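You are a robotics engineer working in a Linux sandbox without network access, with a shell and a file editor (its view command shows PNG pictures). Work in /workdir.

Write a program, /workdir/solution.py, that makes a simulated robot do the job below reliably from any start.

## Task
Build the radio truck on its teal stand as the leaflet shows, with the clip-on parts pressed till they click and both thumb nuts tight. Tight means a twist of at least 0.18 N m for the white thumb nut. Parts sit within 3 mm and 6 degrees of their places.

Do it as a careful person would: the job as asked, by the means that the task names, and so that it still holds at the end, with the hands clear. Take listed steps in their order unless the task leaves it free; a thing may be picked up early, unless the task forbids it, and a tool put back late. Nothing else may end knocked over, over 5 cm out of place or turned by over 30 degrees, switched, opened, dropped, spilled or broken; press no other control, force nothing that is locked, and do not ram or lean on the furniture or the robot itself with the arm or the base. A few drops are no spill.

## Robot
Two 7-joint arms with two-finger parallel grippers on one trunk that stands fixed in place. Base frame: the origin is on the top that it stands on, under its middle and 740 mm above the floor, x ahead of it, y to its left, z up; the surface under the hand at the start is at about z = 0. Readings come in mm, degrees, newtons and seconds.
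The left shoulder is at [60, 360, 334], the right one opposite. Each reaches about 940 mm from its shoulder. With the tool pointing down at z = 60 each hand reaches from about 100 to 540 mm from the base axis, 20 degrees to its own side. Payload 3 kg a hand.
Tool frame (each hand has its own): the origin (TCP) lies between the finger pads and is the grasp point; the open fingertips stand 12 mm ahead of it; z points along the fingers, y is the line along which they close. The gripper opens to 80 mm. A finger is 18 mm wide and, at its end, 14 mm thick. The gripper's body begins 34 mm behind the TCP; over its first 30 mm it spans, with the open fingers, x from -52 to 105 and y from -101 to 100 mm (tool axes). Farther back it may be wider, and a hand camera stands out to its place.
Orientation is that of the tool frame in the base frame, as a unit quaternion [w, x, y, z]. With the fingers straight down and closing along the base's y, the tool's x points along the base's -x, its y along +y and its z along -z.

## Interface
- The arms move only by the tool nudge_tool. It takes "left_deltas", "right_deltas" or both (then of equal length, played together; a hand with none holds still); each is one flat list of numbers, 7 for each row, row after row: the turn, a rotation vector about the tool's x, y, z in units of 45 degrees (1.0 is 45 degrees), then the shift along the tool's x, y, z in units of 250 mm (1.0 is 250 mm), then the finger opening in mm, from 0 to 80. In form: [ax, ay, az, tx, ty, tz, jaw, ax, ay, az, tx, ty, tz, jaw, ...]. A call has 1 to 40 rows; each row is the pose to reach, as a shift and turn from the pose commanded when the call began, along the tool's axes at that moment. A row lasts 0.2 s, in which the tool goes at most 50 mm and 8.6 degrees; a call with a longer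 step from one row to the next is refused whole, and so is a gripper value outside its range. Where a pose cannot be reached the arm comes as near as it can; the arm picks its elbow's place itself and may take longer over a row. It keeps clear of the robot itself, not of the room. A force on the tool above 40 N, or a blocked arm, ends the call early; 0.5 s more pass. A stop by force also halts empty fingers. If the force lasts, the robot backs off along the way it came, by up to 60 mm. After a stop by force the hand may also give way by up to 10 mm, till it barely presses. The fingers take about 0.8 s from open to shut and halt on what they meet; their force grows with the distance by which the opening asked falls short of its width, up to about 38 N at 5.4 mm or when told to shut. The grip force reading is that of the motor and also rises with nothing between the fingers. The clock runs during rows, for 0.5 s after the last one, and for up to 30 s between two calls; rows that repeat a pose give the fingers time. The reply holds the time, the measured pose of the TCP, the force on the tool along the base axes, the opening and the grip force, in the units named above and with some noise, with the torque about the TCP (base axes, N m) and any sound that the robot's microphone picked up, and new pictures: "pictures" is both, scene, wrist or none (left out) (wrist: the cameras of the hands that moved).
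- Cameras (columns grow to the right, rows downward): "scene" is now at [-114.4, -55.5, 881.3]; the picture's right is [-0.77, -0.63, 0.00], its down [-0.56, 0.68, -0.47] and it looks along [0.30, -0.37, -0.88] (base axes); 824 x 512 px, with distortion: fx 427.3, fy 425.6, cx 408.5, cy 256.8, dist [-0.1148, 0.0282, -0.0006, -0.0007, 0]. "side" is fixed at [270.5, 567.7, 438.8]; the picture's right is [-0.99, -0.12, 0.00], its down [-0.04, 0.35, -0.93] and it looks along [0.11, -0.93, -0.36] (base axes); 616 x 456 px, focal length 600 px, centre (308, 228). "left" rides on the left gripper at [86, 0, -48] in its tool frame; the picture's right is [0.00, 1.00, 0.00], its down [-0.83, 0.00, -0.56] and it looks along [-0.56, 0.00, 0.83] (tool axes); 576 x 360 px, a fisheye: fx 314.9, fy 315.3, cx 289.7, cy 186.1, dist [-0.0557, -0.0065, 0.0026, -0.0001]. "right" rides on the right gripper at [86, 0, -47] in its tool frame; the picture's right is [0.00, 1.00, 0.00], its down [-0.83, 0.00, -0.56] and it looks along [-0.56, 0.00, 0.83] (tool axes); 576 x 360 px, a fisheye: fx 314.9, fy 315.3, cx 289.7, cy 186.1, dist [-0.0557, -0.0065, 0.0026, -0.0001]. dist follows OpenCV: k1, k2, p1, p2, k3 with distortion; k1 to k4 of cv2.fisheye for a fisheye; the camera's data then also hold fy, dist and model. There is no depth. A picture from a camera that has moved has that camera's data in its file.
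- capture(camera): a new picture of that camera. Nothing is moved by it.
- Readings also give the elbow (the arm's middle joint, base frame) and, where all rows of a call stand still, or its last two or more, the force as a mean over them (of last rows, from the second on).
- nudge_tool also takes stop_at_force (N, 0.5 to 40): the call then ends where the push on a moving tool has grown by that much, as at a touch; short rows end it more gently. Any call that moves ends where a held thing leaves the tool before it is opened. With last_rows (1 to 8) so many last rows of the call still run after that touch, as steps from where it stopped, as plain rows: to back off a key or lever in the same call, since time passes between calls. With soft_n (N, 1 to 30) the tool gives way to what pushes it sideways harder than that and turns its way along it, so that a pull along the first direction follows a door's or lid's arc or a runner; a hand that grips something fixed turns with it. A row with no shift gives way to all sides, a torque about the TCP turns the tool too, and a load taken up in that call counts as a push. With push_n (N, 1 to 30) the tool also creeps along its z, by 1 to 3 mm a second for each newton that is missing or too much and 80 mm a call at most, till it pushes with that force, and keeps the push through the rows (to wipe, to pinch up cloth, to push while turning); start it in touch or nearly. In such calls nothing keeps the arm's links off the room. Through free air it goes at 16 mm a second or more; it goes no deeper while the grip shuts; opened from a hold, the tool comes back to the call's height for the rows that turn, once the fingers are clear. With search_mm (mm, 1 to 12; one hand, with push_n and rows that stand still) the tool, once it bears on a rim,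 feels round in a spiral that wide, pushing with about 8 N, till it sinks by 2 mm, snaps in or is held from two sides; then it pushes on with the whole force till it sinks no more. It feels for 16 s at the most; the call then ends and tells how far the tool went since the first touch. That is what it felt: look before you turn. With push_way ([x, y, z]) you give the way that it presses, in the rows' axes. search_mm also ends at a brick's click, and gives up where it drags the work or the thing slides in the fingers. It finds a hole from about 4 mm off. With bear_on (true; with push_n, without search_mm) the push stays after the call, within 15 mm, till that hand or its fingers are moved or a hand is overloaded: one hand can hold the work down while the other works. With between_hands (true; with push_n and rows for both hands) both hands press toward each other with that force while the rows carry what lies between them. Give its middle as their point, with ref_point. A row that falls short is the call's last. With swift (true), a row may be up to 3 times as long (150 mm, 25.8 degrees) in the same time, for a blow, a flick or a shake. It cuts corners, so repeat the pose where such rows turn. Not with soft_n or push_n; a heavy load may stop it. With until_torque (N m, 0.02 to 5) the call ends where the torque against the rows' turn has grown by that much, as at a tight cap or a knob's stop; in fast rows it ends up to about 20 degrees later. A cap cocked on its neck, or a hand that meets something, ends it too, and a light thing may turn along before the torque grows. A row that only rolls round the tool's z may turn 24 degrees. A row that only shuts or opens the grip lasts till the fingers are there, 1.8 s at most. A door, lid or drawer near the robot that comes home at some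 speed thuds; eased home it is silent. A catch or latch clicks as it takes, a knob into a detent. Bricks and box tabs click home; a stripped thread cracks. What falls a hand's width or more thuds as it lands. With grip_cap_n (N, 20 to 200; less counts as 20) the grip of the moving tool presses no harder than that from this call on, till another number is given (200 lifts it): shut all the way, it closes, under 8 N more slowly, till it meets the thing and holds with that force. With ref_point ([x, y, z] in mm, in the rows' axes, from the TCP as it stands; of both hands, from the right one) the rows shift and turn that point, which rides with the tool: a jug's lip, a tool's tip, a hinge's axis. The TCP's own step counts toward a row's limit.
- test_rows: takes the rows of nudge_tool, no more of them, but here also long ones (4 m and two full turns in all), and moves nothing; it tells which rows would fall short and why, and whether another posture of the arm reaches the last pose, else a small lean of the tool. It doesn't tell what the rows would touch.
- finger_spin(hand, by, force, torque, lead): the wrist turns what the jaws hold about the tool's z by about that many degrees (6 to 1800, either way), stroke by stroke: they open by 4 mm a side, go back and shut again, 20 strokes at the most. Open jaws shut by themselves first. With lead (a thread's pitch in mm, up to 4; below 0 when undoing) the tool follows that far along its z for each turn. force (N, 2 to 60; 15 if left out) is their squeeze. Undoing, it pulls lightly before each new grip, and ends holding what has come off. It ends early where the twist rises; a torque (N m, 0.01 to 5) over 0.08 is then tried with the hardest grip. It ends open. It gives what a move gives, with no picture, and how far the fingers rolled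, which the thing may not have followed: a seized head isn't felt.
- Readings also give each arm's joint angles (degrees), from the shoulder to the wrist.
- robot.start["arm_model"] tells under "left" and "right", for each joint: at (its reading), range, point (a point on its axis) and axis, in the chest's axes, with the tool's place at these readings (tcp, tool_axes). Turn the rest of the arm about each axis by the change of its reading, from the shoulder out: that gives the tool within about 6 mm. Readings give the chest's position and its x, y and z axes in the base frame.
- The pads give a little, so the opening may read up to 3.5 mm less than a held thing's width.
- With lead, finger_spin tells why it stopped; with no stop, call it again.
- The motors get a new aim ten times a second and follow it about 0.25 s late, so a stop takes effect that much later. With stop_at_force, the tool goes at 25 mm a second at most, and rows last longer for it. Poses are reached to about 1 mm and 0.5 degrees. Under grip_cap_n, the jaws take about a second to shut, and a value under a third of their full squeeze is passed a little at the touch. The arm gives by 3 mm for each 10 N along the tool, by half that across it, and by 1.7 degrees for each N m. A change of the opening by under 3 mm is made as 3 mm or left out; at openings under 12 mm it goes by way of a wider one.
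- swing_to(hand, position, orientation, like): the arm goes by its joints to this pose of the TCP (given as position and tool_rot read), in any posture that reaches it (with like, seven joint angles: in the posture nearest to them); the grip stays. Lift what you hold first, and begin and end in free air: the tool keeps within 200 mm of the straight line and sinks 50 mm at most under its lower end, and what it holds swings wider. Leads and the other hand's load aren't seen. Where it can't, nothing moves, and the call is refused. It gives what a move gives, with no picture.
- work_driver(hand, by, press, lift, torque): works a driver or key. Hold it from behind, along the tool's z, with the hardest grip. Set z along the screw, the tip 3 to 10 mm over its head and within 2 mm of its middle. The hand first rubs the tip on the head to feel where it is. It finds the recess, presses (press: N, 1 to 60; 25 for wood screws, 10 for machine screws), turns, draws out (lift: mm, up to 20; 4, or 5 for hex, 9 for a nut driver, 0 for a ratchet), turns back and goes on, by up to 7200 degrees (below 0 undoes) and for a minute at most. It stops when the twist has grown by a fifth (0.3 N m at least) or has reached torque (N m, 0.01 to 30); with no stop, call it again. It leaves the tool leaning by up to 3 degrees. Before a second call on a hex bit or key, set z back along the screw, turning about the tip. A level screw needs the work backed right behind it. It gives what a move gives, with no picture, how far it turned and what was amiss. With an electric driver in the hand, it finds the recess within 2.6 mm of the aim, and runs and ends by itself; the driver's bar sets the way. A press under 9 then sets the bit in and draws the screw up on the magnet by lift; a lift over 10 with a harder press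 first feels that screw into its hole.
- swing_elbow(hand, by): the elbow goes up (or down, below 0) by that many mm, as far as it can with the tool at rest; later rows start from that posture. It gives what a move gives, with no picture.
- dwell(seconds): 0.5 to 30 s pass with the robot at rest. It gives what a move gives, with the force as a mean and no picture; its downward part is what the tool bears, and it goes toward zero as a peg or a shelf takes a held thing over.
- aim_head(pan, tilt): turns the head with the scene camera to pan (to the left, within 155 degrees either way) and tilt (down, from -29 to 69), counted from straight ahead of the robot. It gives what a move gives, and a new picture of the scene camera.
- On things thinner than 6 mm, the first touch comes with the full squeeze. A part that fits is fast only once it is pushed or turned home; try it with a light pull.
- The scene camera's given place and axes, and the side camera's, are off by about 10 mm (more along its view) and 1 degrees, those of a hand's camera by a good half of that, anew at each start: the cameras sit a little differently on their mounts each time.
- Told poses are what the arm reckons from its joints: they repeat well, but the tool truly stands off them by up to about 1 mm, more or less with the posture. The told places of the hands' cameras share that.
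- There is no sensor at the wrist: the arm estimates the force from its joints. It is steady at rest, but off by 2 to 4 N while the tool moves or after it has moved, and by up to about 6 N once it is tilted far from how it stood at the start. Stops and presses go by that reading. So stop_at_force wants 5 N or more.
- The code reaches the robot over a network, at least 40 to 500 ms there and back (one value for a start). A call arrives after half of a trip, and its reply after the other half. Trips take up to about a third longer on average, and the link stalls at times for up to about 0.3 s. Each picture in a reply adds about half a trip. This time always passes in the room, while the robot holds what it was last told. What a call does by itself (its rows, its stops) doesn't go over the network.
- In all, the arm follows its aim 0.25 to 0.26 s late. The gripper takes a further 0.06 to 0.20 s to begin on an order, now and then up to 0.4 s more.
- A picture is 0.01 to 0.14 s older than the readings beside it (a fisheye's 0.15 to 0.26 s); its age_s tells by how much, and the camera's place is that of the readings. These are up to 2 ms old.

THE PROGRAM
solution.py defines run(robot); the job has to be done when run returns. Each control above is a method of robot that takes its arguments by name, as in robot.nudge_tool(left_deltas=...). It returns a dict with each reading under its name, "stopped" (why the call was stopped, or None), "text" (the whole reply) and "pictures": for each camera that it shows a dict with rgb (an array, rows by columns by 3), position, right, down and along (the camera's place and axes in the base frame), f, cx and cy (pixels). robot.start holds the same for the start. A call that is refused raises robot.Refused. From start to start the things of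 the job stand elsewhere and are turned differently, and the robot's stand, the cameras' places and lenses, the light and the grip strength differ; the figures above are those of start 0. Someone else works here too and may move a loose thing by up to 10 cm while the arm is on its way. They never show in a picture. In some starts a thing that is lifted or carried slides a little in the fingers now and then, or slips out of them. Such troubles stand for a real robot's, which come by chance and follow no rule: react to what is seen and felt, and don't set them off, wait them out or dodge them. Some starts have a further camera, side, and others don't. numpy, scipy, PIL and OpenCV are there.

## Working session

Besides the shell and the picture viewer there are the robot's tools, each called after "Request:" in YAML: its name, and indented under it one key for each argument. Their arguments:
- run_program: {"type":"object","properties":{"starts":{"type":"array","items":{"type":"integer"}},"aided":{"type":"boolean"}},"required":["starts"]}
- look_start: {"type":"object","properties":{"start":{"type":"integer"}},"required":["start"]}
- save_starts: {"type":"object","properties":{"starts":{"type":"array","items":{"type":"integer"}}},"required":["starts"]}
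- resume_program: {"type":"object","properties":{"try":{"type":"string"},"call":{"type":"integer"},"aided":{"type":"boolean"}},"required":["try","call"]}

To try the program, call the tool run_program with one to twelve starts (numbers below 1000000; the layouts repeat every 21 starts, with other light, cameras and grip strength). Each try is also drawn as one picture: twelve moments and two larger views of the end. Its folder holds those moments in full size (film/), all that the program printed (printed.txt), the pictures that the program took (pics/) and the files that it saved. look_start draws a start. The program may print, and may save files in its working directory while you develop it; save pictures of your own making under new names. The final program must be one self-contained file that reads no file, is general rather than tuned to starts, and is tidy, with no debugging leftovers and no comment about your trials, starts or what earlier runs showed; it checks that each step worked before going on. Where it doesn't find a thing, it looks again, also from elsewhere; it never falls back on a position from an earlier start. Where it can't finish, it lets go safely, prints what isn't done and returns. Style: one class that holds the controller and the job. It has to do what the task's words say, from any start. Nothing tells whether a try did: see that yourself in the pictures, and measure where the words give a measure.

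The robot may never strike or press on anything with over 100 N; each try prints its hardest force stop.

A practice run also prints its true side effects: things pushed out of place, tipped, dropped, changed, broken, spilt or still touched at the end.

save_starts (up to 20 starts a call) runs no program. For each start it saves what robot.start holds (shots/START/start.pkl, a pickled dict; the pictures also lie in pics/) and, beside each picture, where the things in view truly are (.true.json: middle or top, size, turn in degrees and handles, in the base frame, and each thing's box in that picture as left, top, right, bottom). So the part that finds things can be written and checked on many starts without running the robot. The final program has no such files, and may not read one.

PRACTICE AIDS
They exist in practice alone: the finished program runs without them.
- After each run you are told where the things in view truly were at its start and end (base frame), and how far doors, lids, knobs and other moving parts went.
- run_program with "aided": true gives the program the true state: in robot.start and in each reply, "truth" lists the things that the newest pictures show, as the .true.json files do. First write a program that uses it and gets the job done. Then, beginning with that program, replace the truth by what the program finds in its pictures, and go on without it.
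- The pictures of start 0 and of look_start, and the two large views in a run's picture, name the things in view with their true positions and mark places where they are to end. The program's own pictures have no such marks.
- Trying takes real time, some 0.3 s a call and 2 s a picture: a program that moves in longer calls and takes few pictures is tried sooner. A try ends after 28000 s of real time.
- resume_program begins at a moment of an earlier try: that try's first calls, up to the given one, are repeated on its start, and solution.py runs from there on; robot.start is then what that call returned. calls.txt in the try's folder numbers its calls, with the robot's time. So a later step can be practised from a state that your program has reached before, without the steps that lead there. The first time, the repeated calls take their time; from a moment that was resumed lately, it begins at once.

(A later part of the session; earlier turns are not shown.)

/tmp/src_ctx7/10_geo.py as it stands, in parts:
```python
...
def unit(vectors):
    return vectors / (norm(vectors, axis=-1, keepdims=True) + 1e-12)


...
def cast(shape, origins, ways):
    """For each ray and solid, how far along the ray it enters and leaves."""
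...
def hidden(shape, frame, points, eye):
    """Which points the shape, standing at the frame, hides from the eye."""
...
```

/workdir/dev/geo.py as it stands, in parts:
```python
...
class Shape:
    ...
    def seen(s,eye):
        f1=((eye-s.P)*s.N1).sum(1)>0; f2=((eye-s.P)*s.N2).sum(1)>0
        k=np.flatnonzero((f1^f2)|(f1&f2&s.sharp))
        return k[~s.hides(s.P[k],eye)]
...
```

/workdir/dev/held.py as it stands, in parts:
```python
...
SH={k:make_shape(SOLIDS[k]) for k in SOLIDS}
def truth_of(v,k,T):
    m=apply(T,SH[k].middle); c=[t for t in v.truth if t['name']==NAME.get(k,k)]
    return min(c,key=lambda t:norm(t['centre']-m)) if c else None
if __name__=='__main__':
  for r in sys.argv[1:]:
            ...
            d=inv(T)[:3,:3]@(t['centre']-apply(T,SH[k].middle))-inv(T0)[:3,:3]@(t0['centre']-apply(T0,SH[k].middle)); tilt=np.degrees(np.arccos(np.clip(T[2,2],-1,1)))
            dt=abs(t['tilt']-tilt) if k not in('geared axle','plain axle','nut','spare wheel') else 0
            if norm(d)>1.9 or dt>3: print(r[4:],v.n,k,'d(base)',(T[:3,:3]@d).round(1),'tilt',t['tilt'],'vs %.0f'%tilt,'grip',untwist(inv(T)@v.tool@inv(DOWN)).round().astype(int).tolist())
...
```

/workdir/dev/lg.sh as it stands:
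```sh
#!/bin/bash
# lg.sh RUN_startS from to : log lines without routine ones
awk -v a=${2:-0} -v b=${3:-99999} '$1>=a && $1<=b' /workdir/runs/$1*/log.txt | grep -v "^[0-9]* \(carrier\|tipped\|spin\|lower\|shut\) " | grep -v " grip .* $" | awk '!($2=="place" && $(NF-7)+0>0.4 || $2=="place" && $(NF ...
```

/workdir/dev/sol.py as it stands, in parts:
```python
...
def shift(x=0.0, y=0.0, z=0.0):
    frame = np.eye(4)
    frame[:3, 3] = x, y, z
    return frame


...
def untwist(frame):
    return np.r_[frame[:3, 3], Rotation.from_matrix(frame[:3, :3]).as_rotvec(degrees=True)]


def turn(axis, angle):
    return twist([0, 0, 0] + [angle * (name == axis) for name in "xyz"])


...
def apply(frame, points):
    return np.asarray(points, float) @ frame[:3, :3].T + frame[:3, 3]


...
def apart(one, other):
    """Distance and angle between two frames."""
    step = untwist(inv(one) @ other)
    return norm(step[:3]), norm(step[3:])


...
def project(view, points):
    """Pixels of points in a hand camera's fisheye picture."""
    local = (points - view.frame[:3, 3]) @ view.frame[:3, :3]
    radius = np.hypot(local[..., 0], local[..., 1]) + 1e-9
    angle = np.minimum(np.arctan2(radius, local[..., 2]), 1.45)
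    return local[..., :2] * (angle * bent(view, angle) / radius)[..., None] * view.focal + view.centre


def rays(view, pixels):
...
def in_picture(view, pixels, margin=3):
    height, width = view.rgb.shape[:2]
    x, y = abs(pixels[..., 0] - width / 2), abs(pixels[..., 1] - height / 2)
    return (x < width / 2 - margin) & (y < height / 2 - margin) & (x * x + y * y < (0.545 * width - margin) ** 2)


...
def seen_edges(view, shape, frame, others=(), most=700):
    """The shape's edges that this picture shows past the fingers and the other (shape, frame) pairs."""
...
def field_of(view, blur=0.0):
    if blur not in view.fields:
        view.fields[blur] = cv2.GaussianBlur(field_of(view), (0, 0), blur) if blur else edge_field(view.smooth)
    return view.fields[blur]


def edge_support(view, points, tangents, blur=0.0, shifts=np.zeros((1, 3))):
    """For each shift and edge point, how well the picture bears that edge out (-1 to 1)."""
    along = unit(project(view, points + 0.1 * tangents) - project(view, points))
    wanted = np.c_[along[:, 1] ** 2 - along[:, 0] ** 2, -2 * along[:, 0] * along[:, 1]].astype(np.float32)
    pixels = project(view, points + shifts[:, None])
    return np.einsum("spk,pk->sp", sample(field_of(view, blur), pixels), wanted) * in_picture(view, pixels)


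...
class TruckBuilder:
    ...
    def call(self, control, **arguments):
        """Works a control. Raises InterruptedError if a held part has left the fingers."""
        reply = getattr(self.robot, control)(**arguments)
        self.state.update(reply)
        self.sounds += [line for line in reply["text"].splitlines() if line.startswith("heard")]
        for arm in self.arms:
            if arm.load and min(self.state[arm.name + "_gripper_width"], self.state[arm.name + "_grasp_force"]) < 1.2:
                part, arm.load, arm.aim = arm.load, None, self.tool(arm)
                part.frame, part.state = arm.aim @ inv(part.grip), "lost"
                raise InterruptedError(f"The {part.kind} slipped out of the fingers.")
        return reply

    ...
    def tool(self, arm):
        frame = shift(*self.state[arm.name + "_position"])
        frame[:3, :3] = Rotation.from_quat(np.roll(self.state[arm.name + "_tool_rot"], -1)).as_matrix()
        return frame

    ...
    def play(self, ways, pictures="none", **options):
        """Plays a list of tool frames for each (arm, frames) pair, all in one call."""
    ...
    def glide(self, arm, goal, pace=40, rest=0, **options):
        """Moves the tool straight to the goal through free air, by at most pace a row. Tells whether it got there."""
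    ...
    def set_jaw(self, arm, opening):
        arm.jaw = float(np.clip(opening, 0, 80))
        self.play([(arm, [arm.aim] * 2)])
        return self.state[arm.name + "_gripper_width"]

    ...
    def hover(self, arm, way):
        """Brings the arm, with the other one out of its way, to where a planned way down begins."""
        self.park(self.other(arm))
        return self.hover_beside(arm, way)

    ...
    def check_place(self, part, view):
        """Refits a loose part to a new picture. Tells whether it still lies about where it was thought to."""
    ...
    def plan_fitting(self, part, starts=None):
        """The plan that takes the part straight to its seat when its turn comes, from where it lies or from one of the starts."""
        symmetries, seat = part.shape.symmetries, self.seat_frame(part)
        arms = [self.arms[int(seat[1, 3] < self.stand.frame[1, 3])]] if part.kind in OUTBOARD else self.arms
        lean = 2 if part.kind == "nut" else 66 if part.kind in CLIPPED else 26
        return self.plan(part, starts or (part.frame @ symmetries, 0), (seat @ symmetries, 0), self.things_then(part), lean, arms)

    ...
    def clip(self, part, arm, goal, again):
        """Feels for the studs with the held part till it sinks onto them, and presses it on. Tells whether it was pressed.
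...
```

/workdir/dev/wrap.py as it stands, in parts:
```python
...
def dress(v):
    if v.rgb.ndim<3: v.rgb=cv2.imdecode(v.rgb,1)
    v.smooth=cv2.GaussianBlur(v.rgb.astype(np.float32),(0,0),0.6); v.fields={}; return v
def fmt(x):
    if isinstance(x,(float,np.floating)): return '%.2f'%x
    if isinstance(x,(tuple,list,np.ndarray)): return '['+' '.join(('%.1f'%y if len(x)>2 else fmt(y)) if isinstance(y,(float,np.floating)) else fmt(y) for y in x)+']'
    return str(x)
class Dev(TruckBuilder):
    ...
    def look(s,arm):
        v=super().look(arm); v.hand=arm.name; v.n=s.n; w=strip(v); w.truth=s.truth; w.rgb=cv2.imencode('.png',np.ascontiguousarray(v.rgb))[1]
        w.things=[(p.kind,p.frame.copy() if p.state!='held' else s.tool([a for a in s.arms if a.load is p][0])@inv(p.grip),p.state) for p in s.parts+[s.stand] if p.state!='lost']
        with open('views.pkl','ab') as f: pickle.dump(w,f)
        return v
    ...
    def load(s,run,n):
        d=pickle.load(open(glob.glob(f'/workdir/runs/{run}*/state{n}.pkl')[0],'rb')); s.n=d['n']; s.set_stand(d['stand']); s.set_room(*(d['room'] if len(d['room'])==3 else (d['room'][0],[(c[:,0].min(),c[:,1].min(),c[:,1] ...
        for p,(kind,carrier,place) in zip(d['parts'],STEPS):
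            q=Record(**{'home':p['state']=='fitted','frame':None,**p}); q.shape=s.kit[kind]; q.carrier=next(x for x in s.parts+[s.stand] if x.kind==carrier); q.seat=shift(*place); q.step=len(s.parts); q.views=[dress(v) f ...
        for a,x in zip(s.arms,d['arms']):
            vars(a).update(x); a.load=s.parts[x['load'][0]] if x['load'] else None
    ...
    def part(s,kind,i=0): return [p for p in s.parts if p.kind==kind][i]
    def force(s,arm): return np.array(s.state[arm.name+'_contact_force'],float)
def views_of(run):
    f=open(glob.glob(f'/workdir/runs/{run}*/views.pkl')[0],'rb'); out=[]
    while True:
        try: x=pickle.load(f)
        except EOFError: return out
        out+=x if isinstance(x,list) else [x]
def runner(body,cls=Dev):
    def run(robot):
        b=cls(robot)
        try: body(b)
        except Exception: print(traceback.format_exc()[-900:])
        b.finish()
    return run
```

View /workdir/m1.png

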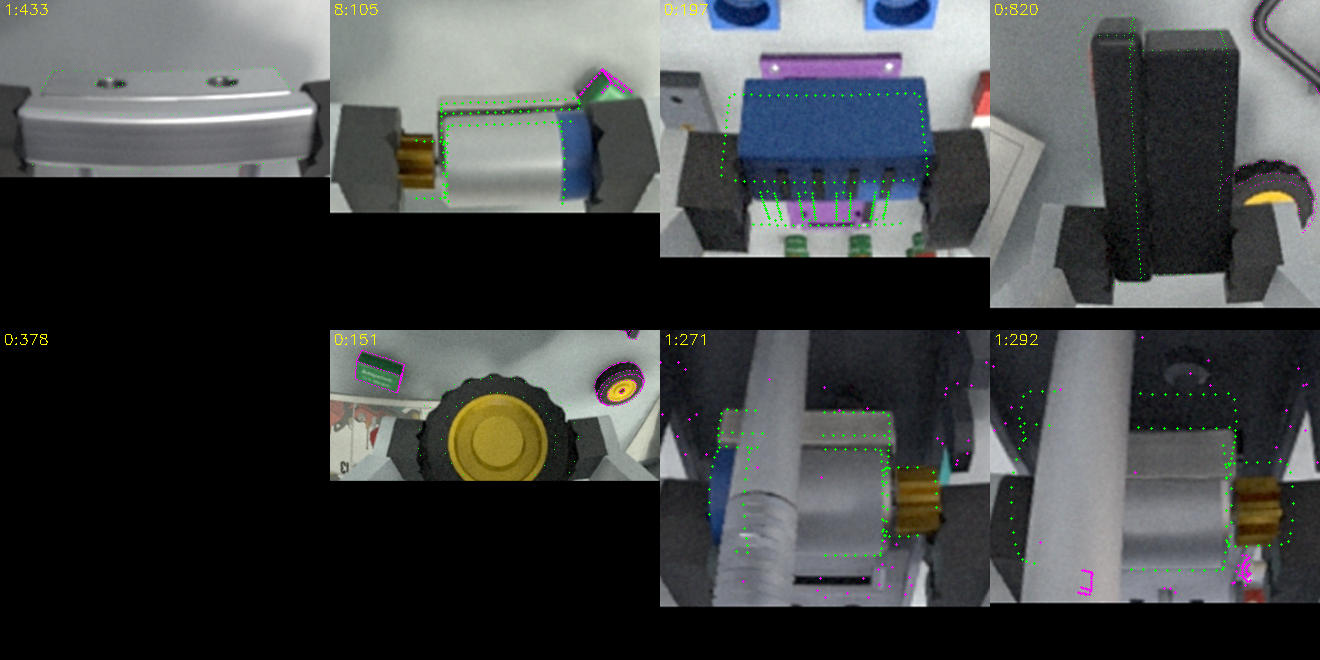

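```bash
cd /workdir/dev && cat > t_grip.py <<'E'
import sys,time
from held import *
def collect(runs):
    out=[]
    for r in runs:
        prev=None; base=None
        for v in views_of(r):
            h=[(k,T) for k,T,s in v.things if s=='held']
            if not h: prev=v; base=None; continue
            k,T=h[0]
            if base is None:
                if prev is None: continue
                T0=min([U for kk,U,s in prev.things if kk==k],key=lambda U:norm(U[:3,3]-prev.tool[:3,3])); t0=truth_of(prev,k,T0)
                bias=inv(T0)[:3,:3]@(t0['centre']-apply(T0,SH[k].middle)) if t0 else None
                base=inv(v.tool)@T; first=True
            v.kind,v.base,v.bias,v.first,v.run=k,base,bias,first,r; first=False
            v.t=truth_of(v,k,v.tool@base); out.append(v)
    return out
if __name__=='__main__':
    vs=collect(['052_start0','052_start1','052_start2','052_start8'])
    keep=[];seen={}
    for v in vs:
        key=(v.run,v.kind,v.first); seen[key]=seen.get(key,0)+1
        if seen[key]<=(5 if v.first else 7): keep.append(v)
    pickle.dump(keep,open('/tmp/held.pkl','wb')); print(len(vs),len(keep))
E
export OMP_NUM_THREADS=1 OPENBLAS_NUM_THREADS=1; python3 t_grip.py; cat > t_grip2.py <<'E'
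import sys,time
from held import *
def evidence(view, shape, frame, others=(), blur=0.0, shifts=np.zeros((1, 3)), most=700):
    points, tangents = seen_edges(view, shape, frame, others, most)
    if len(points) == 0:
        return np.zeros(len(shifts))
    pixels = project(view, points)
    weights = 1 / np.exp(-cdist(pixels, pixels, "sqeuclidean") / 12).sum(1)
    return (edge_support(view, points, tangents, blur, shifts) - (0.05 if blur else 0.15)) @ weights

def refit(view, shape, offset, others):
    axes = view.tool[:3, :3]
    slides = np.array([[x, 0, z] for x in range(-10, 11) for z in range(-6, 13)]) @ axes.T
    def trust(slides, angle):
        return 1 - abs(angle) / 70 - norm(slides[..., :2], axis=-1) / 25 - np.maximum(slides[..., 2] / 15, -slides[..., 2] / 80)
    found = []
    for angle in range(-24, 25, 3):
        frame = view.tool @ turn("y", angle)
        scores = evidence(view, shape, frame @ offset, (), 2.0, slides, 300) * np.maximum(trust(slides, angle), 0)
        found.append((scores.max(), shift(*slides[scores.argmax()]) @ frame))
    frames = [view.tool] + [frame for _, frame in sorted(found, key=lambda each: -each[0])[:3]]
    frames = [fit([view], [(shape, offset)], frame, (1.5, 0.5, 1, 0.7, 3, 0.7), axes, others, (4, 3, 2, 2, 1.5)) for frame in frames]
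    raw=[evidence(view, shape, frame @ offset, others)[0] for frame in frames]
    merits = [e * trust(frame[:3, 3] - view.tool[:3, 3], apart(frame, view.tool)[1]) for e,frame in zip(raw,frames)]
    best=int(np.argmax(merits))
    if merits[best]<1.15*merits[0]+3: best=0
    return frames[best],best,raw,merits
if __name__=='__main__':
    vs=pickle.load(open('/tmp/held.pkl','rb')); t0=time.time(); bad=0
    for v in vs:
        dress(v); k=v.kind; sh=SH[k]; off=np.diag([1,1-7/55.2*('axle' in k),1,1])@v.base
        others=[(SH[kk],T) for kk,T,s in v.things if s!='held' and norm(T[:3,3]-v.tool[:3,3])<300]
        f,best,raw,m=refit(v,sh,off,others); v.fields={}; v.smooth=None
        T=f@v.base; d=untwist(inv(v.tool)@f)
        if v.t is None or v.bias is None: e=e0=np.zeros(3); tt=0
        else:
            e=v.t['centre']-apply(T,sh.middle)-T[:3,:3]@v.bias; T0=v.tool@v.base; e0=v.t['centre']-apply(T0,sh.middle)-T0[:3,:3]@v.bias
            tt=v.t['tilt']-np.degrees(np.arccos(np.clip(T[2,2],-1,1))) if k not in('geared axle','plain axle','nut','spare wheel') else 0
        if best or norm(e)>2.2 or abs(tt)>4 or max(raw)<8: print(v.run[9:],v.n,'F' if v.first else ' ',k,best,fmt(d[[0,2,4]]),'raw',np.round(raw).astype(int),'e0',fmt(e0),'e',fmt(e),'%.0f'%tt)
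    print(time.time()-t0)
E
python3 t_grip2.py
```

```text
268 170
0 151 F geared axle 1 [-1.7 -0.1 6.2] raw [17 36 17 33] e0 [1.9 -1.4 -5.6] e [0.8 -1.2 -1.2] 0
0 171 F cab 1 [-0.9 -0.1 -2.8] raw [48 63 57 44] e0 [0.0 0.0 0.0] e [0.0 0.0 0.0] 0
0 197 F receiver 1 [-2.1 6.3 1.2] raw [-14  17  14  11] e0 [0.7 0.4 -4.9] e [0.4 -2.4 1.0] -0
0 220 F receiver 3 [-6.8 3.0 -0.9] raw [ 3 15 14 20] e0 [0.3 0.7 0.7] e [0.5 -6.6 2.7] -1
0 243 F receiver 1 [-3.1 0.9 1.0] raw [ 3 16 15 14] e0 [-0.6 0.3 0.6] e [-0.5 -2.8 1.1] -1
0 280 F beacon 0 [-0.3 0.0 -0.2] raw [6 6 5 6] e0 [0.0 0.0 0.0] e [0.0 0.0 0.0] 0
0 299 F beacon 0 [0.0 0.0 -0.3] raw [1 1 1 1] e0 [0.0 0.0 0.0] e [0.0 0.0 0.0] 0
0 324 F exhaust 0 [0.3 0.2 -0.1] raw [3 3 4 3] e0 [-4.1 1.1 0.1] e [-4.4 0.8 0.1] -1
0 362 F bumper 2 [-9.7 7.1 2.9] raw [-3  0  0  0] e0 [-0.5 0.2 -0.5] e [-5.2 -7.7 7.4] -2
0 378 F bumper 3 [-9.5 6.1 5.5] raw [-9  2  1  2] e0 [-0.9 0.2 -0.7] e [-5.4 -7.1 7.1] -6
0 395 F bumper 1 [-10.1 6.0 0.6] raw [-9  2  2  0] e0 [-1.4 0.9 -0.1] e [-6.4 -7.8 6.1] -0
0 412 F bumper 3 [-10.0 6.0 3.3] raw [-9  1  0  1] e0 [-0.3 0.2 -0.5] e [-5.1 -8.0 6.5] -3
0 451 F chassis 2 [-2.7 6.4 -2.1] raw [18 31 35 18] e0 [2.0 -0.9 -5.6] e [1.8 0.2 1.1] -2
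0 452   chassis 3 [-2.2 7.4 1.6] raw [-9 39 32 56] e0 [2.0 -0.9 -5.6] e [1.8 0.7 2.0] -2
0 454   chassis 0 [-0.4 0.2 -1.2] raw [17 14 22 15] e0 [1.9 -0.8 -5.1] e [2.1 -0.8 -4.9] 1
0 456   chassis 1 [-1.3 1.8 -0.4] raw [14 28 25 12] e0 [1.4 -0.5 -5.7] e [1.5 0.4 -3.8] 0
0 464   chassis 1 [-0.4 1.2 -2.8] raw [-3 28 20 13] e0 [1.9 0.3 -5.5] e [2.0 -0.3 -4.2] -1
0 466   chassis 2 [-2.1 7.1 -3.3] raw [-3 32 37 14] e0 [1.6 0.0 -5.2] e [1.5 -0.3 2.1] 2
0 474   chassis 3 [-1.1 3.2 -3.4] raw [ 0 24 17 26] e0 [1.9 0.7 -5.0] e [1.8 0.2 -1.7] -0
0 476   chassis 3 [-0.3 1.7 -3.6] raw [ 0 23 25 28] e0 [2.2 0.8 -5.2] e [2.4 -0.5 -3.5] 0
0 553 F chassis 2 [-3.1 5.0 -0.4] raw [ -8  -6  -3 -14] e0 [0.4 -1.1 0.0] e [0.3 -1.8 5.9] -0
0 624 F battery 2 [-1.2 1.0 0.1] raw [10 16 17  8] e0 [0.6 -1.3 -0.2] e [0.3 -0.1 0.8] -0
0 625   battery 1 [-1.2 0.9 -0.0] raw [11 19 18 11] e0 [0.5 -1.3 -0.2] e [0.3 -0.1 0.7] -0
0 627   battery 1 [0.0 -0.1 1.9] raw [ 7 15  7  7] e0 [0.6 -1.1 -0.5] e [0.4 -1.5 -0.7] -1
0 629   battery 1 [0.1 -0.3 2.0] raw [12 21 12 10] e0 [0.4 -1.0 -0.4] e [0.3 -1.6 -0.7] -2
0 651   receiver 0 [0.3 -0.1 0.3] raw [3 2 3 3] e0 [0.0 -1.5 0.1] e [-0.0 -1.1 0.0] -0
0 782   plain axle 1 [-0.7 1.2 0.5] raw [ 5 11 12 11] e0 [-0.5 -0.6 0.3] e [-1.1 -1.2 1.2] 0
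0 784   plain axle 3 [-3.0 2.5 -3.2] raw [-1  6  0 10] e0 [-1.0 -0.7 0.1] e [-4.0 -1.6 5.2] 0
0 786   plain axle 3 [-2.8 0.9 -4.6] raw [ 3  6  8 12] e0 [-0.2 0.1 0.1] e [-3.4 -0.6 4.7] 0
0 789   plain axle 1 [1.3 -0.1 6.4] raw [-4  9  3 -2] e0 [-0.5 -0.7 1.9] e [1.1 0.7 -2.8] 0
0 804 F bumper 1 [-8.8 12.2 1.0] raw [ 1 15 12  6] e0 [-0.7 0.8 -0.8] e [-4.8 -1.8 13.0] -0
0 1597   bumper 0 [-0.0 0.8 1.8] raw [53 53 53 53] e0 [-1.4 -2.1 0.4] e [-1.3 -1.8 1.0] 2
0 1655   bull bar 1 [-0.7 1.8 -2.8] raw [43 57 45 28] e0 [-1.4 -0.5 -1.1] e [-1.3 -2.0 1.1] -2
0 1685 F body 1 [-1.0 -0.8 0.8] raw [10 70 38 39] e0 [-1.1 0.4 1.0] e [-0.4 1.2 0.1] -0
0 1728   body 1 [1.3 1.1 -11.5] raw [-26  70  62  73] e0 [-0.5 1.6 -2.0] e [-0.6 -0.6 1.2] 1
0 1730   body 1 [1.0 0.3 -12.1] raw [-26  77  67  65] e0 [-1.5 2.4 -1.3] e [-1.6 0.0 0.7] -1
0 1733   body 1 [1.1 -0.4 -12.9] raw [-27  81  53  76] e0 [-1.3 2.3 -1.0] e [-1.5 -0.0 0.6] 0
0 1782 F body 2 [-0.0 -1.2 -2.4] raw [18 33 45 22] e0 [-0.3 -0.6 -0.2] e [-0.2 -0.4 -1.9] -3
0 1854   nut 1 [-1.1 0.1 2.3] raw [15 23 19 18] e0 [0.3 -0.1 0.0] e [-0.3 0.4 0.1] 0
1 182 F exhaust 0 [-0.4 -0.3 0.4] raw [15 13 13 10] e0 [1.3 3.7 -0.1] e [0.8 3.7 -0.4] -0
1 198 F nut 1 [-0.9 -0.9 3.2] raw [ 0 20 18 16] e0 [1.0 -0.0 0.8] e [0.7 0.4 -0.1] 0
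1 216 F bumper 2 [1.7 -1.3 4.3] raw [17 31 37 17] e0 [0.2 -0.1 -1.1] e [2.5 -0.1 -1.8] -4
1 290   motor 3 [-2.7 5.2 -0.2] raw [-2 14 15 15] e0 [0.1 1.3 2.6] e [-0.0 5.0 7.1] 4
1 292   motor 1 [4.3 -4.1 3.4] raw [-1 12  8 10] e0 [0.5 0.9 2.6] e [0.6 -4.7 -0.9] 8
2 81 F plain axle 1 [1.4 0.8 0.2] raw [ 13 103  92  58] e0 [0.3 0.0 -0.6] e [-0.5 1.4 0.0] 0
2 188 F battery 3 [-2.1 -0.0 5.8] raw [ 1 12 12 21] e0 [-1.0 -0.1 0.0] e [-0.6 0.9 -0.0] -6
2 189   battery 3 [-2.1 0.0 5.9] raw [-1 12 12 20] e0 [-1.0 -0.1 0.0] e [-0.6 0.9 0.0] -6
2 191   battery 2 [-1.1 -1.2 0.2] raw [ 1 11 12 12] e0 [-0.2 -0.1 -0.1] e [-0.1 1.0 -1.2] -0
2 193   battery 1 [-0.9 -1.2 0.4] raw [ 7 14 14 13] e0 [-0.7 -0.1 -0.2] e [-0.6 0.8 -1.3] -1
2 323 F bull bar 3 [0.5 0.4 -0.3] raw [42 41 45 56] e0 [-1.5 -0.8 -0.1] e [-1.1 -1.1 0.3] 0
2 390 F body 1 [1.0 1.9 1.7] raw [48 72 70 24] e0 [-0.2 -0.4 -2.5] e [-0.1 -1.4 -0.9] 0
2 391   body 1 [1.0 1.9 1.7] raw [50 74 72 29] e0 [-0.2 -0.4 -1.5] e [-0.1 -1.4 0.1] 0
2 393   body 1 [1.0 1.5 1.4] raw [45 73 70 27] e0 [-1.0 -1.1 -2.2] e [-1.1 -2.1 -0.9] -1
2 398   body 1 [1.1 1.4 1.3] raw [46 72 70 28] e0 [-0.3 -1.1 -1.7] e [-0.3 -2.2 -0.4] -1
2 457 F nut 2 [-0.3 1.0 -3.2] raw [ 9 13 20 12] e0 [0.4 -0.5 0.1] e [-0.4 -0.4 1.3] 0
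2 458   nut 2 [-0.3 1.0 -3.2] raw [ 8 14 20 12] e0 [0.4 -0.6 0.1] e [-0.4 -0.5 1.3] 0
2 462   nut 2 [-0.2 1.0 -3.7] raw [18 24 27 25] e0 [-0.4 -0.1 -0.3] e [-1.2 -0.3 0.9] 0
2 465   nut 2 [-0.3 0.1 -4.9] raw [24 33 34 24] e0 [-0.2 -0.1 0.1] e [-1.2 0.1 0.6] 0
2 500 F nut 0 [-0.2 -0.2 0.2] raw [5 6 5 5] e0 [-0.8 -0.4 0.2] e [-0.6 -0.5 0.1] 0
2 501   nut 0 [-0.2 -0.2 0.2] raw [4 5 4 4] e0 [-0.8 -0.4 0.2] e [-0.6 -0.5 0.1] 0
8 105 F motor 2 [-1.2 1.9 2.6] raw [13 22 25 23] e0 [-0.1 -0.2 -0.2] e [0.1 0.2 2.0] -2
8 122 F motor 1 [-1.0 1.5 -0.6] raw [12 21 21 14] e0 [0.0 -0.6 0.2] e [-0.4 -0.5 1.9] -0
8 139 F motor 1 [-1.0 1.3 -0.5] raw [12 21 21 21] e0 [0.6 -0.0 -0.2] e [0.2 0.0 1.4] -1
8 153 F roll bar 0 [0.4 1.2 -0.1] raw [108  92 101 107] e0 [0.3 0.7 0.9] e [0.3 1.4 2.1] 1
8 189 F exhaust 1 [1.1 -0.0 -0.0] raw [0 5 4 4] e0 [1.4 0.7 0.6] e [2.6 0.5 0.5] 0
8 234   chassis 2 [-3.3 1.0 -2.1] raw [-9  0  5  2] e0 [0.8 0.7 -0.3] e [0.7 3.2 -1.1] -2
24.218724250793457
```

```bash
cd /workdir/dev && sed -n '/^def cast/,/^def outline/p;/^def make_hull/,/^def /p' ../src/10_geo.py | head -60; cat > t_grip2.py <<'E'
import sys,time
from held import *
def imprint(view, shape, frame):
    """The edges that the picture shows on the shape, as points and directions in the shape's frame."""
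    field, eye = field_of(view), view.frame[:3, 3]
    pixels = np.argwhere(norm(field, axis=2) > 0.7)[::2, ::-1]
    pixels = pixels[in_picture(view, pixels, 4)]
    enter, leave = cast(shape, apply(inv(frame), eye)[None], rays(view, pixels) @ frame[:3, :3])
    depth = np.where(enter < leave + 4, enter, np.inf).min(1)
    pixels, depth = pixels[np.isfinite(depth)], depth[np.isfinite(depth), None]
    angles = np.arctan2(*field[pixels[:, 1], pixels[:, 0]].T[::-1]) / 2
    points, further = (eye + depth * rays(view, pixels + step * np.c_[-np.sin(angles), np.cos(angles)]) for step in (0, 1))
    keep = np.flatnonzero(~np.any([hidden(*blocker, points, eye) for blocker in view.blockers], 0))
    keep = keep[::len(keep) // 300 + 1]
    return apply(inv(frame), points[keep]), unit(further - points)[keep] @ frame[:3, :3]

def track(view, marks, frame):
    """How a held thing with these marks, expected at the frame, has slid between the pads, and how well that fits."""
    def best(middle, angles, step, count, blur):
        slides = step * np.array([[x, 0, z] for x in range(-count, count + 1) for z in range(-count, count + 1)]) + middle[:3]
        moves = slides @ view.tool[:3, :3].T
        doubt = norm(moves[:, :2], axis=1) / 30 + np.maximum(moves[:, 2] / 15, -moves[:, 2] / 100)
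        found = []
        for angle in middle[4] + angles:
            place = view.tool @ turn("y", angle) @ inv(view.tool) @ frame
            scores = edge_support(view, apply(place, marks[0]), marks[1] @ place[:3, :3].T, blur, moves).mean(1)
            scores *= np.maximum(1 - doubt - abs(angle) / 90, 0)
            found.append((scores.max(), np.r_[slides[scores.argmax()], 0, angle, 0]))
        return max(found, key=lambda each: each[0])
    rough = best(np.zeros(6), np.arange(-24, 25, 3), 1, 11, 1.5)[1]
    return best(np.zeros(6), np.arange(-1, 1.1, 0.5), 0.25, 2, 0), best(rough, np.arange(-3, 3.1, 0.75), 0.3, 4, 0)
if __name__=='__main__':
    vs=pickle.load(open('/tmp/held.pkl','rb')); t0=time.time(); bad=0; ref=None; line={}
    for v in vs:
        dress(v); k=v.kind; sh=SH[k]
        if v.first or ref is None or ref.base is not v.base: ref=v; marks=imprint(v,sh,v.tool@v.base); ref.marks=marks
        else:
            (s0,d0),(s1,d1)=track(v,marks,v.tool@v.base)
            if s1>s0+0.03 or s0<0.4: print(v.run[9:],ref.n,v.n,k,len(marks[0]),'%.2f %.2f'%(s0,s1),fmt(d0[[0,2,4]]),fmt(d1[[0,2,4]]))
            else: line.setdefault(k,[]).append(round(float(s0),2))
        v.fields={}; v.smooth=None
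    print(line); print(time.time()-t0)
E
python3 t_grip2.py
```

```text
def make_hull(solids):
    """The face planes of a union of convex solids, and a ball round them."""
    faces = [ConvexHull(corners).equations for corners, _ in solids]
    planes = [each[np.unique(each.round(4) + 0.0, axis=0, return_index=True)[1]] for each in faces]
    corners = np.vstack([corners for corners, _ in solids])
    middle = (corners.min(0) + corners.max(0)) / 2
    return Record(planes=np.vstack(planes), first=np.cumsum([0] + [len(each) for each in planes[:-1]]), corners=corners,
                  colours=np.array([colour for _, colour in solids]), middle=middle,
                  radius=norm(corners - middle, axis=1).max())


def make_shape(solids, spacing=1.5):
def cast(shape, origins, ways):
    """For each ray and solid, how far along the ray it enters and leaves."""
    slope = (ways @ shape.planes[:, :3].T).astype(np.float32)
    slope[abs(slope) < 1e-7] = 1e-7
    reach = -(np.atleast_2d(origins) @ shape.planes[:, :3].T + shape.planes[:, 3]).astype(np.float32) / slope
    return (np.maximum.reduceat(np.where(slope < 0, reach, -1e9), shape.first, axis=1),
            np.minimum.reduceat(np.where(slope > 0, reach, 1e9), shape.first, axis=1))


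def hidden(shape, frame, points, eye):
    """Which points the shape, standing at the frame, hides from the eye."""
    points, eye = apply(inv(frame), points), apply(inv(frame), eye)
    ways = unit(eye - points)
    near = np.flatnonzero(norm(np.cross(shape.middle - eye, ways), axis=1) < shape.radius)
    result = np.zeros(len(points), bool)
    if len(near):
        enter, leave = cast(shape, points[near], ways[near])
        before = enter < norm(eye - points[near], axis=1)[:, None]
        result[near] = ((leave - np.maximum(enter, 0) > 0.4) & before).any(1)
    return result


def outline(shape, frame, eye, most=700):
0 451 464 chassis 283 0.50 0.55 [0.5 0.5 -1.0] [0.7 0.2 -1.5]
0 451 474 chassis 283 0.34 0.55 [0.5 0.5 -1.0] [0.7 0.0 -3.0]
0 451 476 chassis 283 0.32 0.54 [0.5 0.5 -1.0] [0.4 0.3 -3.0]
0 646 649 receiver 184 0.38 0.38 [0.2 0.2 0.0] [0.7 0.0 0.0]
0 646 651 receiver 184 0.10 0.17 [0.5 0.5 1.0] [0.0 2.4 12.0]
0 646 657 receiver 184 0.28 0.28 [0.5 0.2 1.0] [0.9 0.1 0.8]
0 646 659 receiver 184 0.26 0.26 [0.5 0.5 1.0] [0.0 0.7 1.5]
0 781 789 plain axle 258 0.31 0.31 [0.0 -0.5 1.0] [0.0 -0.7 0.8]
0 1595 1599 bumper 283 0.38 0.37 [0.2 0.2 0.5] [0.1 0.3 0.8]
0 1713 1728 body 287 0.05 0.46 [0.0 0.5 0.5] [0.3 1.8 -9.8]
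0 1713 1730 body 287 0.04 0.49 [-0.5 -0.2 1.0] [0.3 0.3 -11.2]
0 1713 1733 body 287 0.05 0.47 [0.2 0.2 1.0] [0.0 0.3 -11.2]
1 266 271 motor 292 0.33 0.33 [0.0 0.0 -0.5] [0.0 0.0 -0.8]
1 266 290 motor 292 0.13 0.17 [-0.5 -0.5 -1.0] [-3.6 -1.0 -2.2]
1 266 292 motor 292 0.07 0.15 [0.5 0.5 0.0] [3.7 -0.4 15.0]
2 125 128 chassis 274 0.38 0.37 [0.2 -0.2 -0.5] [0.3 0.0 0.0]
2 147 152 motor 221 0.25 0.25 [-0.2 0.0 0.0] [-0.3 0.0 0.0]
2 188 191 battery 225 0.39 0.39 [0.2 0.0 0.0] [0.3 0.0 0.0]
2 213 218 receiver 274 0.31 0.31 [0.5 0.2 0.5] [0.4 0.3 0.0]
8 229 234 chassis 290 0.39 0.40 [0.5 0.0 1.0] [0.3 0.0 0.8]
{'chassis': [0.78, 0.61, 0.63, 0.56, 0.89, 0.72, 0.67, 0.77, 0.47, 0.88, 0.72], 'motor': [0.84, 0.5, 0.43, 0.89, 0.44, 0.87, 0.54], 'battery': [0.77, 0.59, 0.47, 0.86, 0.44], 'receiver': [0.82, 0.9, 0.45], 'geared axle': [0.87, 0.43, 0.43, 0.48, 0.86, 0.73, 0.65, 0.5], 'plain axle': [0.84, 0.7, 0.58, 0.84, 0.48, 0.52, 0.5], 'bumper': [0.72, 0.83, 0.54, 0.57], 'bull bar': [0.94, 0.75, 0.74, 0.96, 0.89, 0.85], 'body': [0.87, 0.74, 0.76, 0.74, 0.89, 0.64, 0.62, 0.63], 'spare wheel': [0.83, 0.73, 0.61, 0.65, 0.91, 0.78, 0.73, 0.67], 'nut': [0.82, 0.47, 0.58, 0.44, 0.84, 0.64, 0.63, 0.58, 0.82, 0.55, 0.62]}
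23.601855039596558
```

```bash
cd /workdir
for s in 0 1 2 8; do awk '/== .*(axle|wheel)|shift .*(axle|wheel)/{f=1;k=$0} f&&/ shut |SLIP|stopped/{print substr(k,1,26)" | "substr($0,1,110); if(/shut|SLIP/)f=0}' runs/052_start$s/log.txt; done; ./dev/lg.sh 052_start2 540 570 | cut -c1-140;  ./dev/lg.sh 052_start0 730 790 | cut -c1-140; cat dev/xp.py | head -40
```

```text
93 shift plain axle right  | 105   stopped nudge row 2 (right hand): the held thing left the tool
93 shift plain axle right  | 105 shut 42.10 55.20 12.90 [0.3 -0.1 0.1 0.2 0.1 0.0]
106 shift plain axle right | 114   stopped nudge row 2 (right hand): the held thing left the tool
106 shift plain axle right | 114 shut 46.70 55.20 4.80 [0.1 0.4 -0.2 0.2 -0.2 0.1]
127 shift geared axle righ | 134   stopped nudge row 2 (right hand): the held thing left the tool
127 shift geared axle righ | 134 shut 42.10 55.20 12.80 [0.2 0.0 -0.1 0.2 -0.1 0.0]
135 shift geared axle left | 146   stopped nudge row 2 (left hand): the held thing left the tool
135 shift geared axle left | 146 shut 47.50 55.20 4.30 [-0.3 0.2 0.2 -0.1 0.1 -0.3]
673 == geared axle left 0. | 679   stopped nudge row 2 (left hand): the held thing left the tool
673 == geared axle left 0. | 679 shut 48.30 55.20 0.20 [0.3 0.4 -0.2 0.2 0.2 -0.1]
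680 == geared axle right 0 | 691   stopped nudge row 2 (right hand): the held thing left the tool
680 == geared axle right 0 | 691 shut 41.60 55.20 12.50 [0.5 -0.3 -0.3 -0.2 -0.1 0.0]
692 == geared axle left 0. | 703   stopped nudge row 2 (left hand): the held thing left the tool
692 == geared axle left 0. | 703 shut 41.90 55.20 13.60 [0.1 -0.9 -0.1 0.0 0.3 -0.1]
704 == geared axle left 0. | 713   stopped nudge row 2 (left hand): the held thing left the tool
704 == geared axle left 0. | 713 shut 47.20 55.20 4.70 [0.0 0.8 -0.7 0.0 0.2 0.1]
731 == plain axle right 0. | 740   stopped nudge row 2 (right hand): the held thing left the tool
731 == plain axle right 0. | 740 shut 47.80 55.20 1.50 [0.4 -0.2 -0.4 -0.2 0.1 -0.3]
770 == plain axle right 0. | 776   stopped nudge row 2 (right hand): the held thing left the tool
770 == plain axle right 0. | 776 shut 46.70 55.20 4.50 [0.1 0.2 -0.0 0.0 0.1 0.0]
1797 == spare wheel left 0 | 1813 shut 53.20 53.60 37.60 [-0.1 -0.3 0.5 -0.2 -0.2 0.0]
112 shift spare wheel righ | 120 shut 51.70 53.60 30.50 [0.1 0.0 0.1 0.1 -0.1 0.2]
70 shift plain axle right  | 77 shut 49.20 55.20 2.90 [-0.6 0.1 0.2 -0.1 0.2 -0.0]
226 == geared axle right 0 | 235   stopped nudge row 2 (right hand): the held thing left the tool
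226 == geared axle right 0 | 235 shut 47.00 55.20 3.80 [0.4 -0.3 0.2 -0.0 0.2 -0.0]
253 == plain axle right 0. | 259 shut 49.20 55.20 3.00 [-0.1 -0.5 0.3 0.0 0.1 -0.0]
403 == spare wheel right 0 | 421 shut 51.80 53.60 30.40 [-0.3 0.0 0.0 -0.0 -0.2 0.1]
552 == roll bar right 3.86 [-10 0 33 0 -48 0] 8.00 4.00 [48 48]
564   SLIP stopped (right hand): the held thing left the tool; the commanded pose is now the measured one []
731 inspect geared axle False [-0.5 -0.7 -0.3 -0.2 0.0 0.2] [0.47 262] 0.47
731 -- plain axle 956s
731 == plain axle right 0.49 [0 44 -4 -121 -121 -13] 8.00 4.00 [12 19]
740   stopped nudge row 2 (right hand): the held thing left the tool
742   SLIP stopped in row 3 (right hand): the held thing left the tool; the commanded pose is now the measured one []
770 seek plain axle 14 [[plain axle loose] [nut lost]]
770 == plain axle right 0.46 [0 44 4 -6 6 90] 8.00 4.00 [8 16]
776   stopped nudge row 2 (right hand): the held thing left the tool
from wrap import *
def rep(b,arm,seat,tag=''):
    part=arm.load
    b.note('  '+tag,'off',untwist(inv(seat)@b.tool(arm)@inv(part.grip)),'F',b.force(arm),'w',b.state[arm.name+'_gripper_width'])
def fetch(b,part,pre=False):
    for k in range(4):
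        pl=b.ready(part)
        print('==',part.kind,pl.arm.name,'%.1f'%pl.cost,untwist(pl.hold@inv(DOWN)).round(),pl.gap,pl.slack,'tilt %.0f'%np.degrees(np.arccos(-(pl.target@pl.hold)[2,2])))
        pl.views=b.preview(part,pl) if pre else []
        if b.take(part,pl):
            part.grip=part.shape.symmetries[pl.place.index]@part.grip
            return pl
def bring(b,pl,heights=None):
    a=pl.arm; e=ENTRIES.get(a.load.kind,4)
    assert b.travel(a,pl.place.hover); pl.top=a.aim[2,3]
    seat=b.align(a,heights or (e+25,e+7,e+2),pl.views); rep(b,a,seat,'over'); return seat
def steps(b,a,seat,zs,stop=30):
    for z in zs:
        G=shift(z=z)@seat@a.load.grip; n=int(abs(G[2,3]-a.aim[2,3])/1.5)+1
        r=b.play([(a,list(between(a.aim,G,np.arange(1,n+1)/n))+[G]*2)],stop_at_force=stop); rep(b,a,seat,'z=%g'%z)
        if r['stopped']: break
def done(b,pl):
    p=pl.arm.load; b.let_go(pl.arm,pl.slack,pl.top,'fitted',b.seat_frame(p)); b.look(pl.arm)
def unplan(b):
    pl=b.extra; pl.arm=[a for a in b.arms if a.name==pl.arm][0]; pl.views=[dress(v) for v in pl.views]; return pl
def keep(b,pl=None):
    b.extra=pl and Record(**{k:(v.name if k=='arm' else [strip(x) for x in v] if k=='views' else v) for k,v in vars(pl).items()}); b.save(); print('saved',b.n)
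def tip(b,a):
    v=b.look(a); c=b.parts[0]; ot=b.things(c)+([(a.load.shape,v.tool@inv(a.load.grip))] if a.load else [])
    f=fit([v],[(c.shape,np.eye(4))],c.frame,(1.5,1.5,3,1,5,1),c.frame[:3,:3],ot,(8,5,3,2,2,1.5)); b.note('   tip',untwist(inv(c.frame)@f),support([v],c.shape,f,ot))
```

```bash
cd /workdir && ls runs/052_start2/ | head -40 | tr '\n' ' '; cat > solution.py <<'E'
import sys,os; sys.path.insert(0,'/workdir/dev')
from wrap import *
def body(b):
    b.loud=True; b.load('052_start2',226)
    for a in b.arms: a.aim=b.tool(a)
    p=b.part('geared axle'); pl=b.plan_fitting(p); a=pl.arm; p.frame=pl.start
    b.hover(a,pl.pick); a.jaw=pl.width+16; goal=p.frame@pl.hold
    b.glide(a,goal,rest=2,stop_at_force=12)
    def rep(tag): print(tag,b.state[a.name+'_gripper_width'],b.state[a.name+'_grasp_force'],b.force(a),(b.state['stopped'] or '')[:60])
    for ask,opt in ((44,{}),(38,{}),(0,{'grip_cap_n':20}),(0,{'grip_cap_n':200})):
        a.jaw=ask; b.play([(a,[a.aim]*2)],**opt); rep('shut %s'%ask); b.play([(a,[a.aim]*5)]); rep('  wait')
        b.glide(a,shift(z=40)@goal); rep('  up'); v=b.look(a); print('  ',[(t['centre'],t['tilt'],t['size']) for t in b.truth if t['name']=='geared axle'])
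        b.glide(a,goal,pace=10); b.set_jaw(a,pl.width+16); rep('  open'); v=b.look(a); print('  ',[(t['centre'],t['yaw']) for t in b.truth if t['name']=='geared axle'])
run=runner(body)
E
```

```text
calls.txt film film.png log.txt pics printed.txt solution.py state106.pkl state137.pkl state176.pkl state199.pkl state226.pkl state253.pkl state277.pkl state312.pkl state366.pkl state403.pkl state438.pkl state476.pkl state519.pkl views.pkl 
```

Request:
resume_program:
  try: "052_start2"
  call: 226
  aided: true

```text
start 2: the program ran to its end; ended at 522 s after 33 calls; force stops 0; side effects: truck rear axle is still touched; picture: runs/053_start2/film.png
truly, at the start (base frame, mm): truck chassis middle [126.0, -189.0, 33.0], turned 5.0 degrees; truck battery middle [526.0, -225.0, 9.0], turned 148.0 degrees; plain axle middle [311.0, 117.0, 28.0], turned -99.0 degrees; geared axle middle [242.0, 260.0, 27.0], turned 122.0 degrees; truck body middle [424.0, -343.0, 18.0], turned 0.0 degrees; spare wheel middle [465.0, 85.0, 9.0], turned 72.0 degrees; truck motor middle [427.0, -35.0, 10.0], turned 27.0 degrees; radio receiver middle [398.0, -188.0, 8.0], turned -156.0 degrees; truck bumper middle [458.0, -137.0, 7.0], turned 147.0 degrees; bull bar middle [457.0, -266.0, 13.0], turned -177.0 degrees; white thumb nut middle [461.0, 17.0, 7.0], turned -81.0 degrees; white thumb nut middle [193.0, -30.0, 7.0], turned 180.0 degrees; truck seat middle [332.0, -238.0, 17.0], turned 17.0 degrees; roll bar middle [449.0, 278.0, 6.0], turned -80.0 degrees; truck aerial middle [363.0, 211.0, 46.0], turned -54.0 degrees; exhaust stack middle [276.0, -9.0, 7.0], turned 168.0 degrees
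truly, at the end (base frame, mm): truck chassis middle [325.0, 1.0, 67.0], turned -90.0 degrees; truck battery middle [325.0, 10.0, 51.0], turned -90.0 degrees; plain axle middle [176.0, 112.0, 27.0], turned 180.0 degrees; geared axle middle [254.0, 249.0, 27.0], turned 113.0 degrees; truck body middle [424.0, -343.0, 18.0], turned 0.0 degrees; spare wheel middle [465.0, 85.0, 9.0], turned 72.0 degrees; truck motor middle [328.0, 58.0, 52.0], turned -92.0 degrees; radio receiver middle [325.0, -36.0, 50.0], turned 90.0 degrees; truck bumper middle [458.0, -137.0, 7.0], turned 147.0 degrees; bull bar middle [457.0, -266.0, 13.0], turned -177.0 degrees; white thumb nut middle [461.0, 17.0, 7.0], turned -81.0 degrees; white thumb nut middle [193.0, -30.0, 7.0], turned 180.0 degrees; truck seat middle [332.0, -238.0, 17.0], turned 17.0 degrees; roll bar middle [449.0, 278.0, 6.0], turned -80.0 degrees; truck aerial middle [363.0, 211.0, 46.0], turned -54.0 degrees; exhaust stack middle [276.0, -9.0, 7.0], turned 168.0 degrees
232   stopped nudge row 2 (right hand): the held thing left the tool
shut 44 40.7 2.4 [ 0.7  1.7 -0.1] stopped in row 2 (right hand): the held thing left the tool;
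  wait 44.8 6.7 [0.8 1.2 0.6] 
  up 44.8 6.7 [ 1.4  2.  -1. ] 
   [([244.0, 260.0, 66.0], 2, [56.0, 108.0, 55.0])]
  open 71.0 0.0 [-0.7  3.7  1.6] 
   [([243.0, 260.0, 27.0], 123.0)]
shut 38 40.3 14.3 [-0.4  3.2  0.9] 
  wait 40.3 14.2 [-0.4  3.2  0.9] 
  up 40.3 14.1 [ 0.5  1.1 -0.9] 
   [([245.0, 261.0, 66.0], 3, [56.0, 108.0, 55.0])]
  open 71.4 0.2 [0.2 0.6 0.4] 
   [([250.0, 253.0, 27.0], 121.0)]
shut 0 47.0 10.2 [ 0.6  1.  -1.2] 
  wait 41.1 15.4 [ 0.2  0.9 -1.2] 
  up 41.1 16.1 [-0.1  1.1 -1.2] 
   [([249.0, 257.0, 67.0], 22, [56.0, 108.0, 55.0])]
  open 71.0 0.0 [0.5 2.3 0.3] 
   [([249.0, 256.0, 27.0], 116.0)]
shut 0 38.5 26.4 [0.4 2.7 0.3] 
  wait 38.5 25.2 [0.3 2.6 0.2] 
  up 38.5 25.3 [-1.4  2.1 -1.4] 
   [([250.0, 257.0, 67.0], 27, [56.0, 108.0, 55.0])]
  open 71.4 0.1 [1.2 2.6 2.3] 
   [([254.0, 249.0, 27.0], 113.0)]
calls 259 29 s cpu 5 MB 329
```

```bash
cd /workdir && cat > solution.py <<'E'
import sys,os; sys.path.insert(0,'/workdir/dev')
from wrap import *
def body(b):
    b.loud=True; b.quiet=('place',); b.load('052_start2',226)
    for a in b.arms: a.aim=b.tool(a)
    p=b.part('geared axle'); pl=b.plan_fitting(p); a=pl.arm; p.frame=pl.start
    b.hover(a,pl.pick); a.jaw=pl.width+16
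    def rep(tag): print(tag,b.state[a.name+'_gripper_width'],b.state[a.name+'_grasp_force'],(b.state['stopped'] or '')[:60],end=' | ')
    def tr(): print([(t['centre'],t['yaw'],t['tilt']) for t in b.truth if t['name']=='geared axle'],end=' | ')
    for ask,slow in ((0,1),(38,1),(0,0),(41,1),(38,0)):
        b.glide(a,shift(z=40)@p.frame@pl.hold); b.check_place(p,b.look(a)); goal=p.frame@pl.hold
        b.glide(a,goal,rest=2,stop_at_force=12)
        b.set_jaw(a,ask); rep('shut %s'%ask); b.play([(a,[a.aim]*3)]); rep('wait')
        b.glide(a,shift(z=80)@goal); b.glide(a,shift(x=30,z=40)@goal); v=b.look(a); tr()
        b.glide(a,shift(z=20)@goal); b.glide(a,goal,pace=10)
        if slow:
            for w in (44,48,52,56): b.set_jaw(a,w)
        b.set_jaw(a,pl.width+16); v=b.look(a); tr(); print()
run=runner(body)
E
```

```text
(no output)
```

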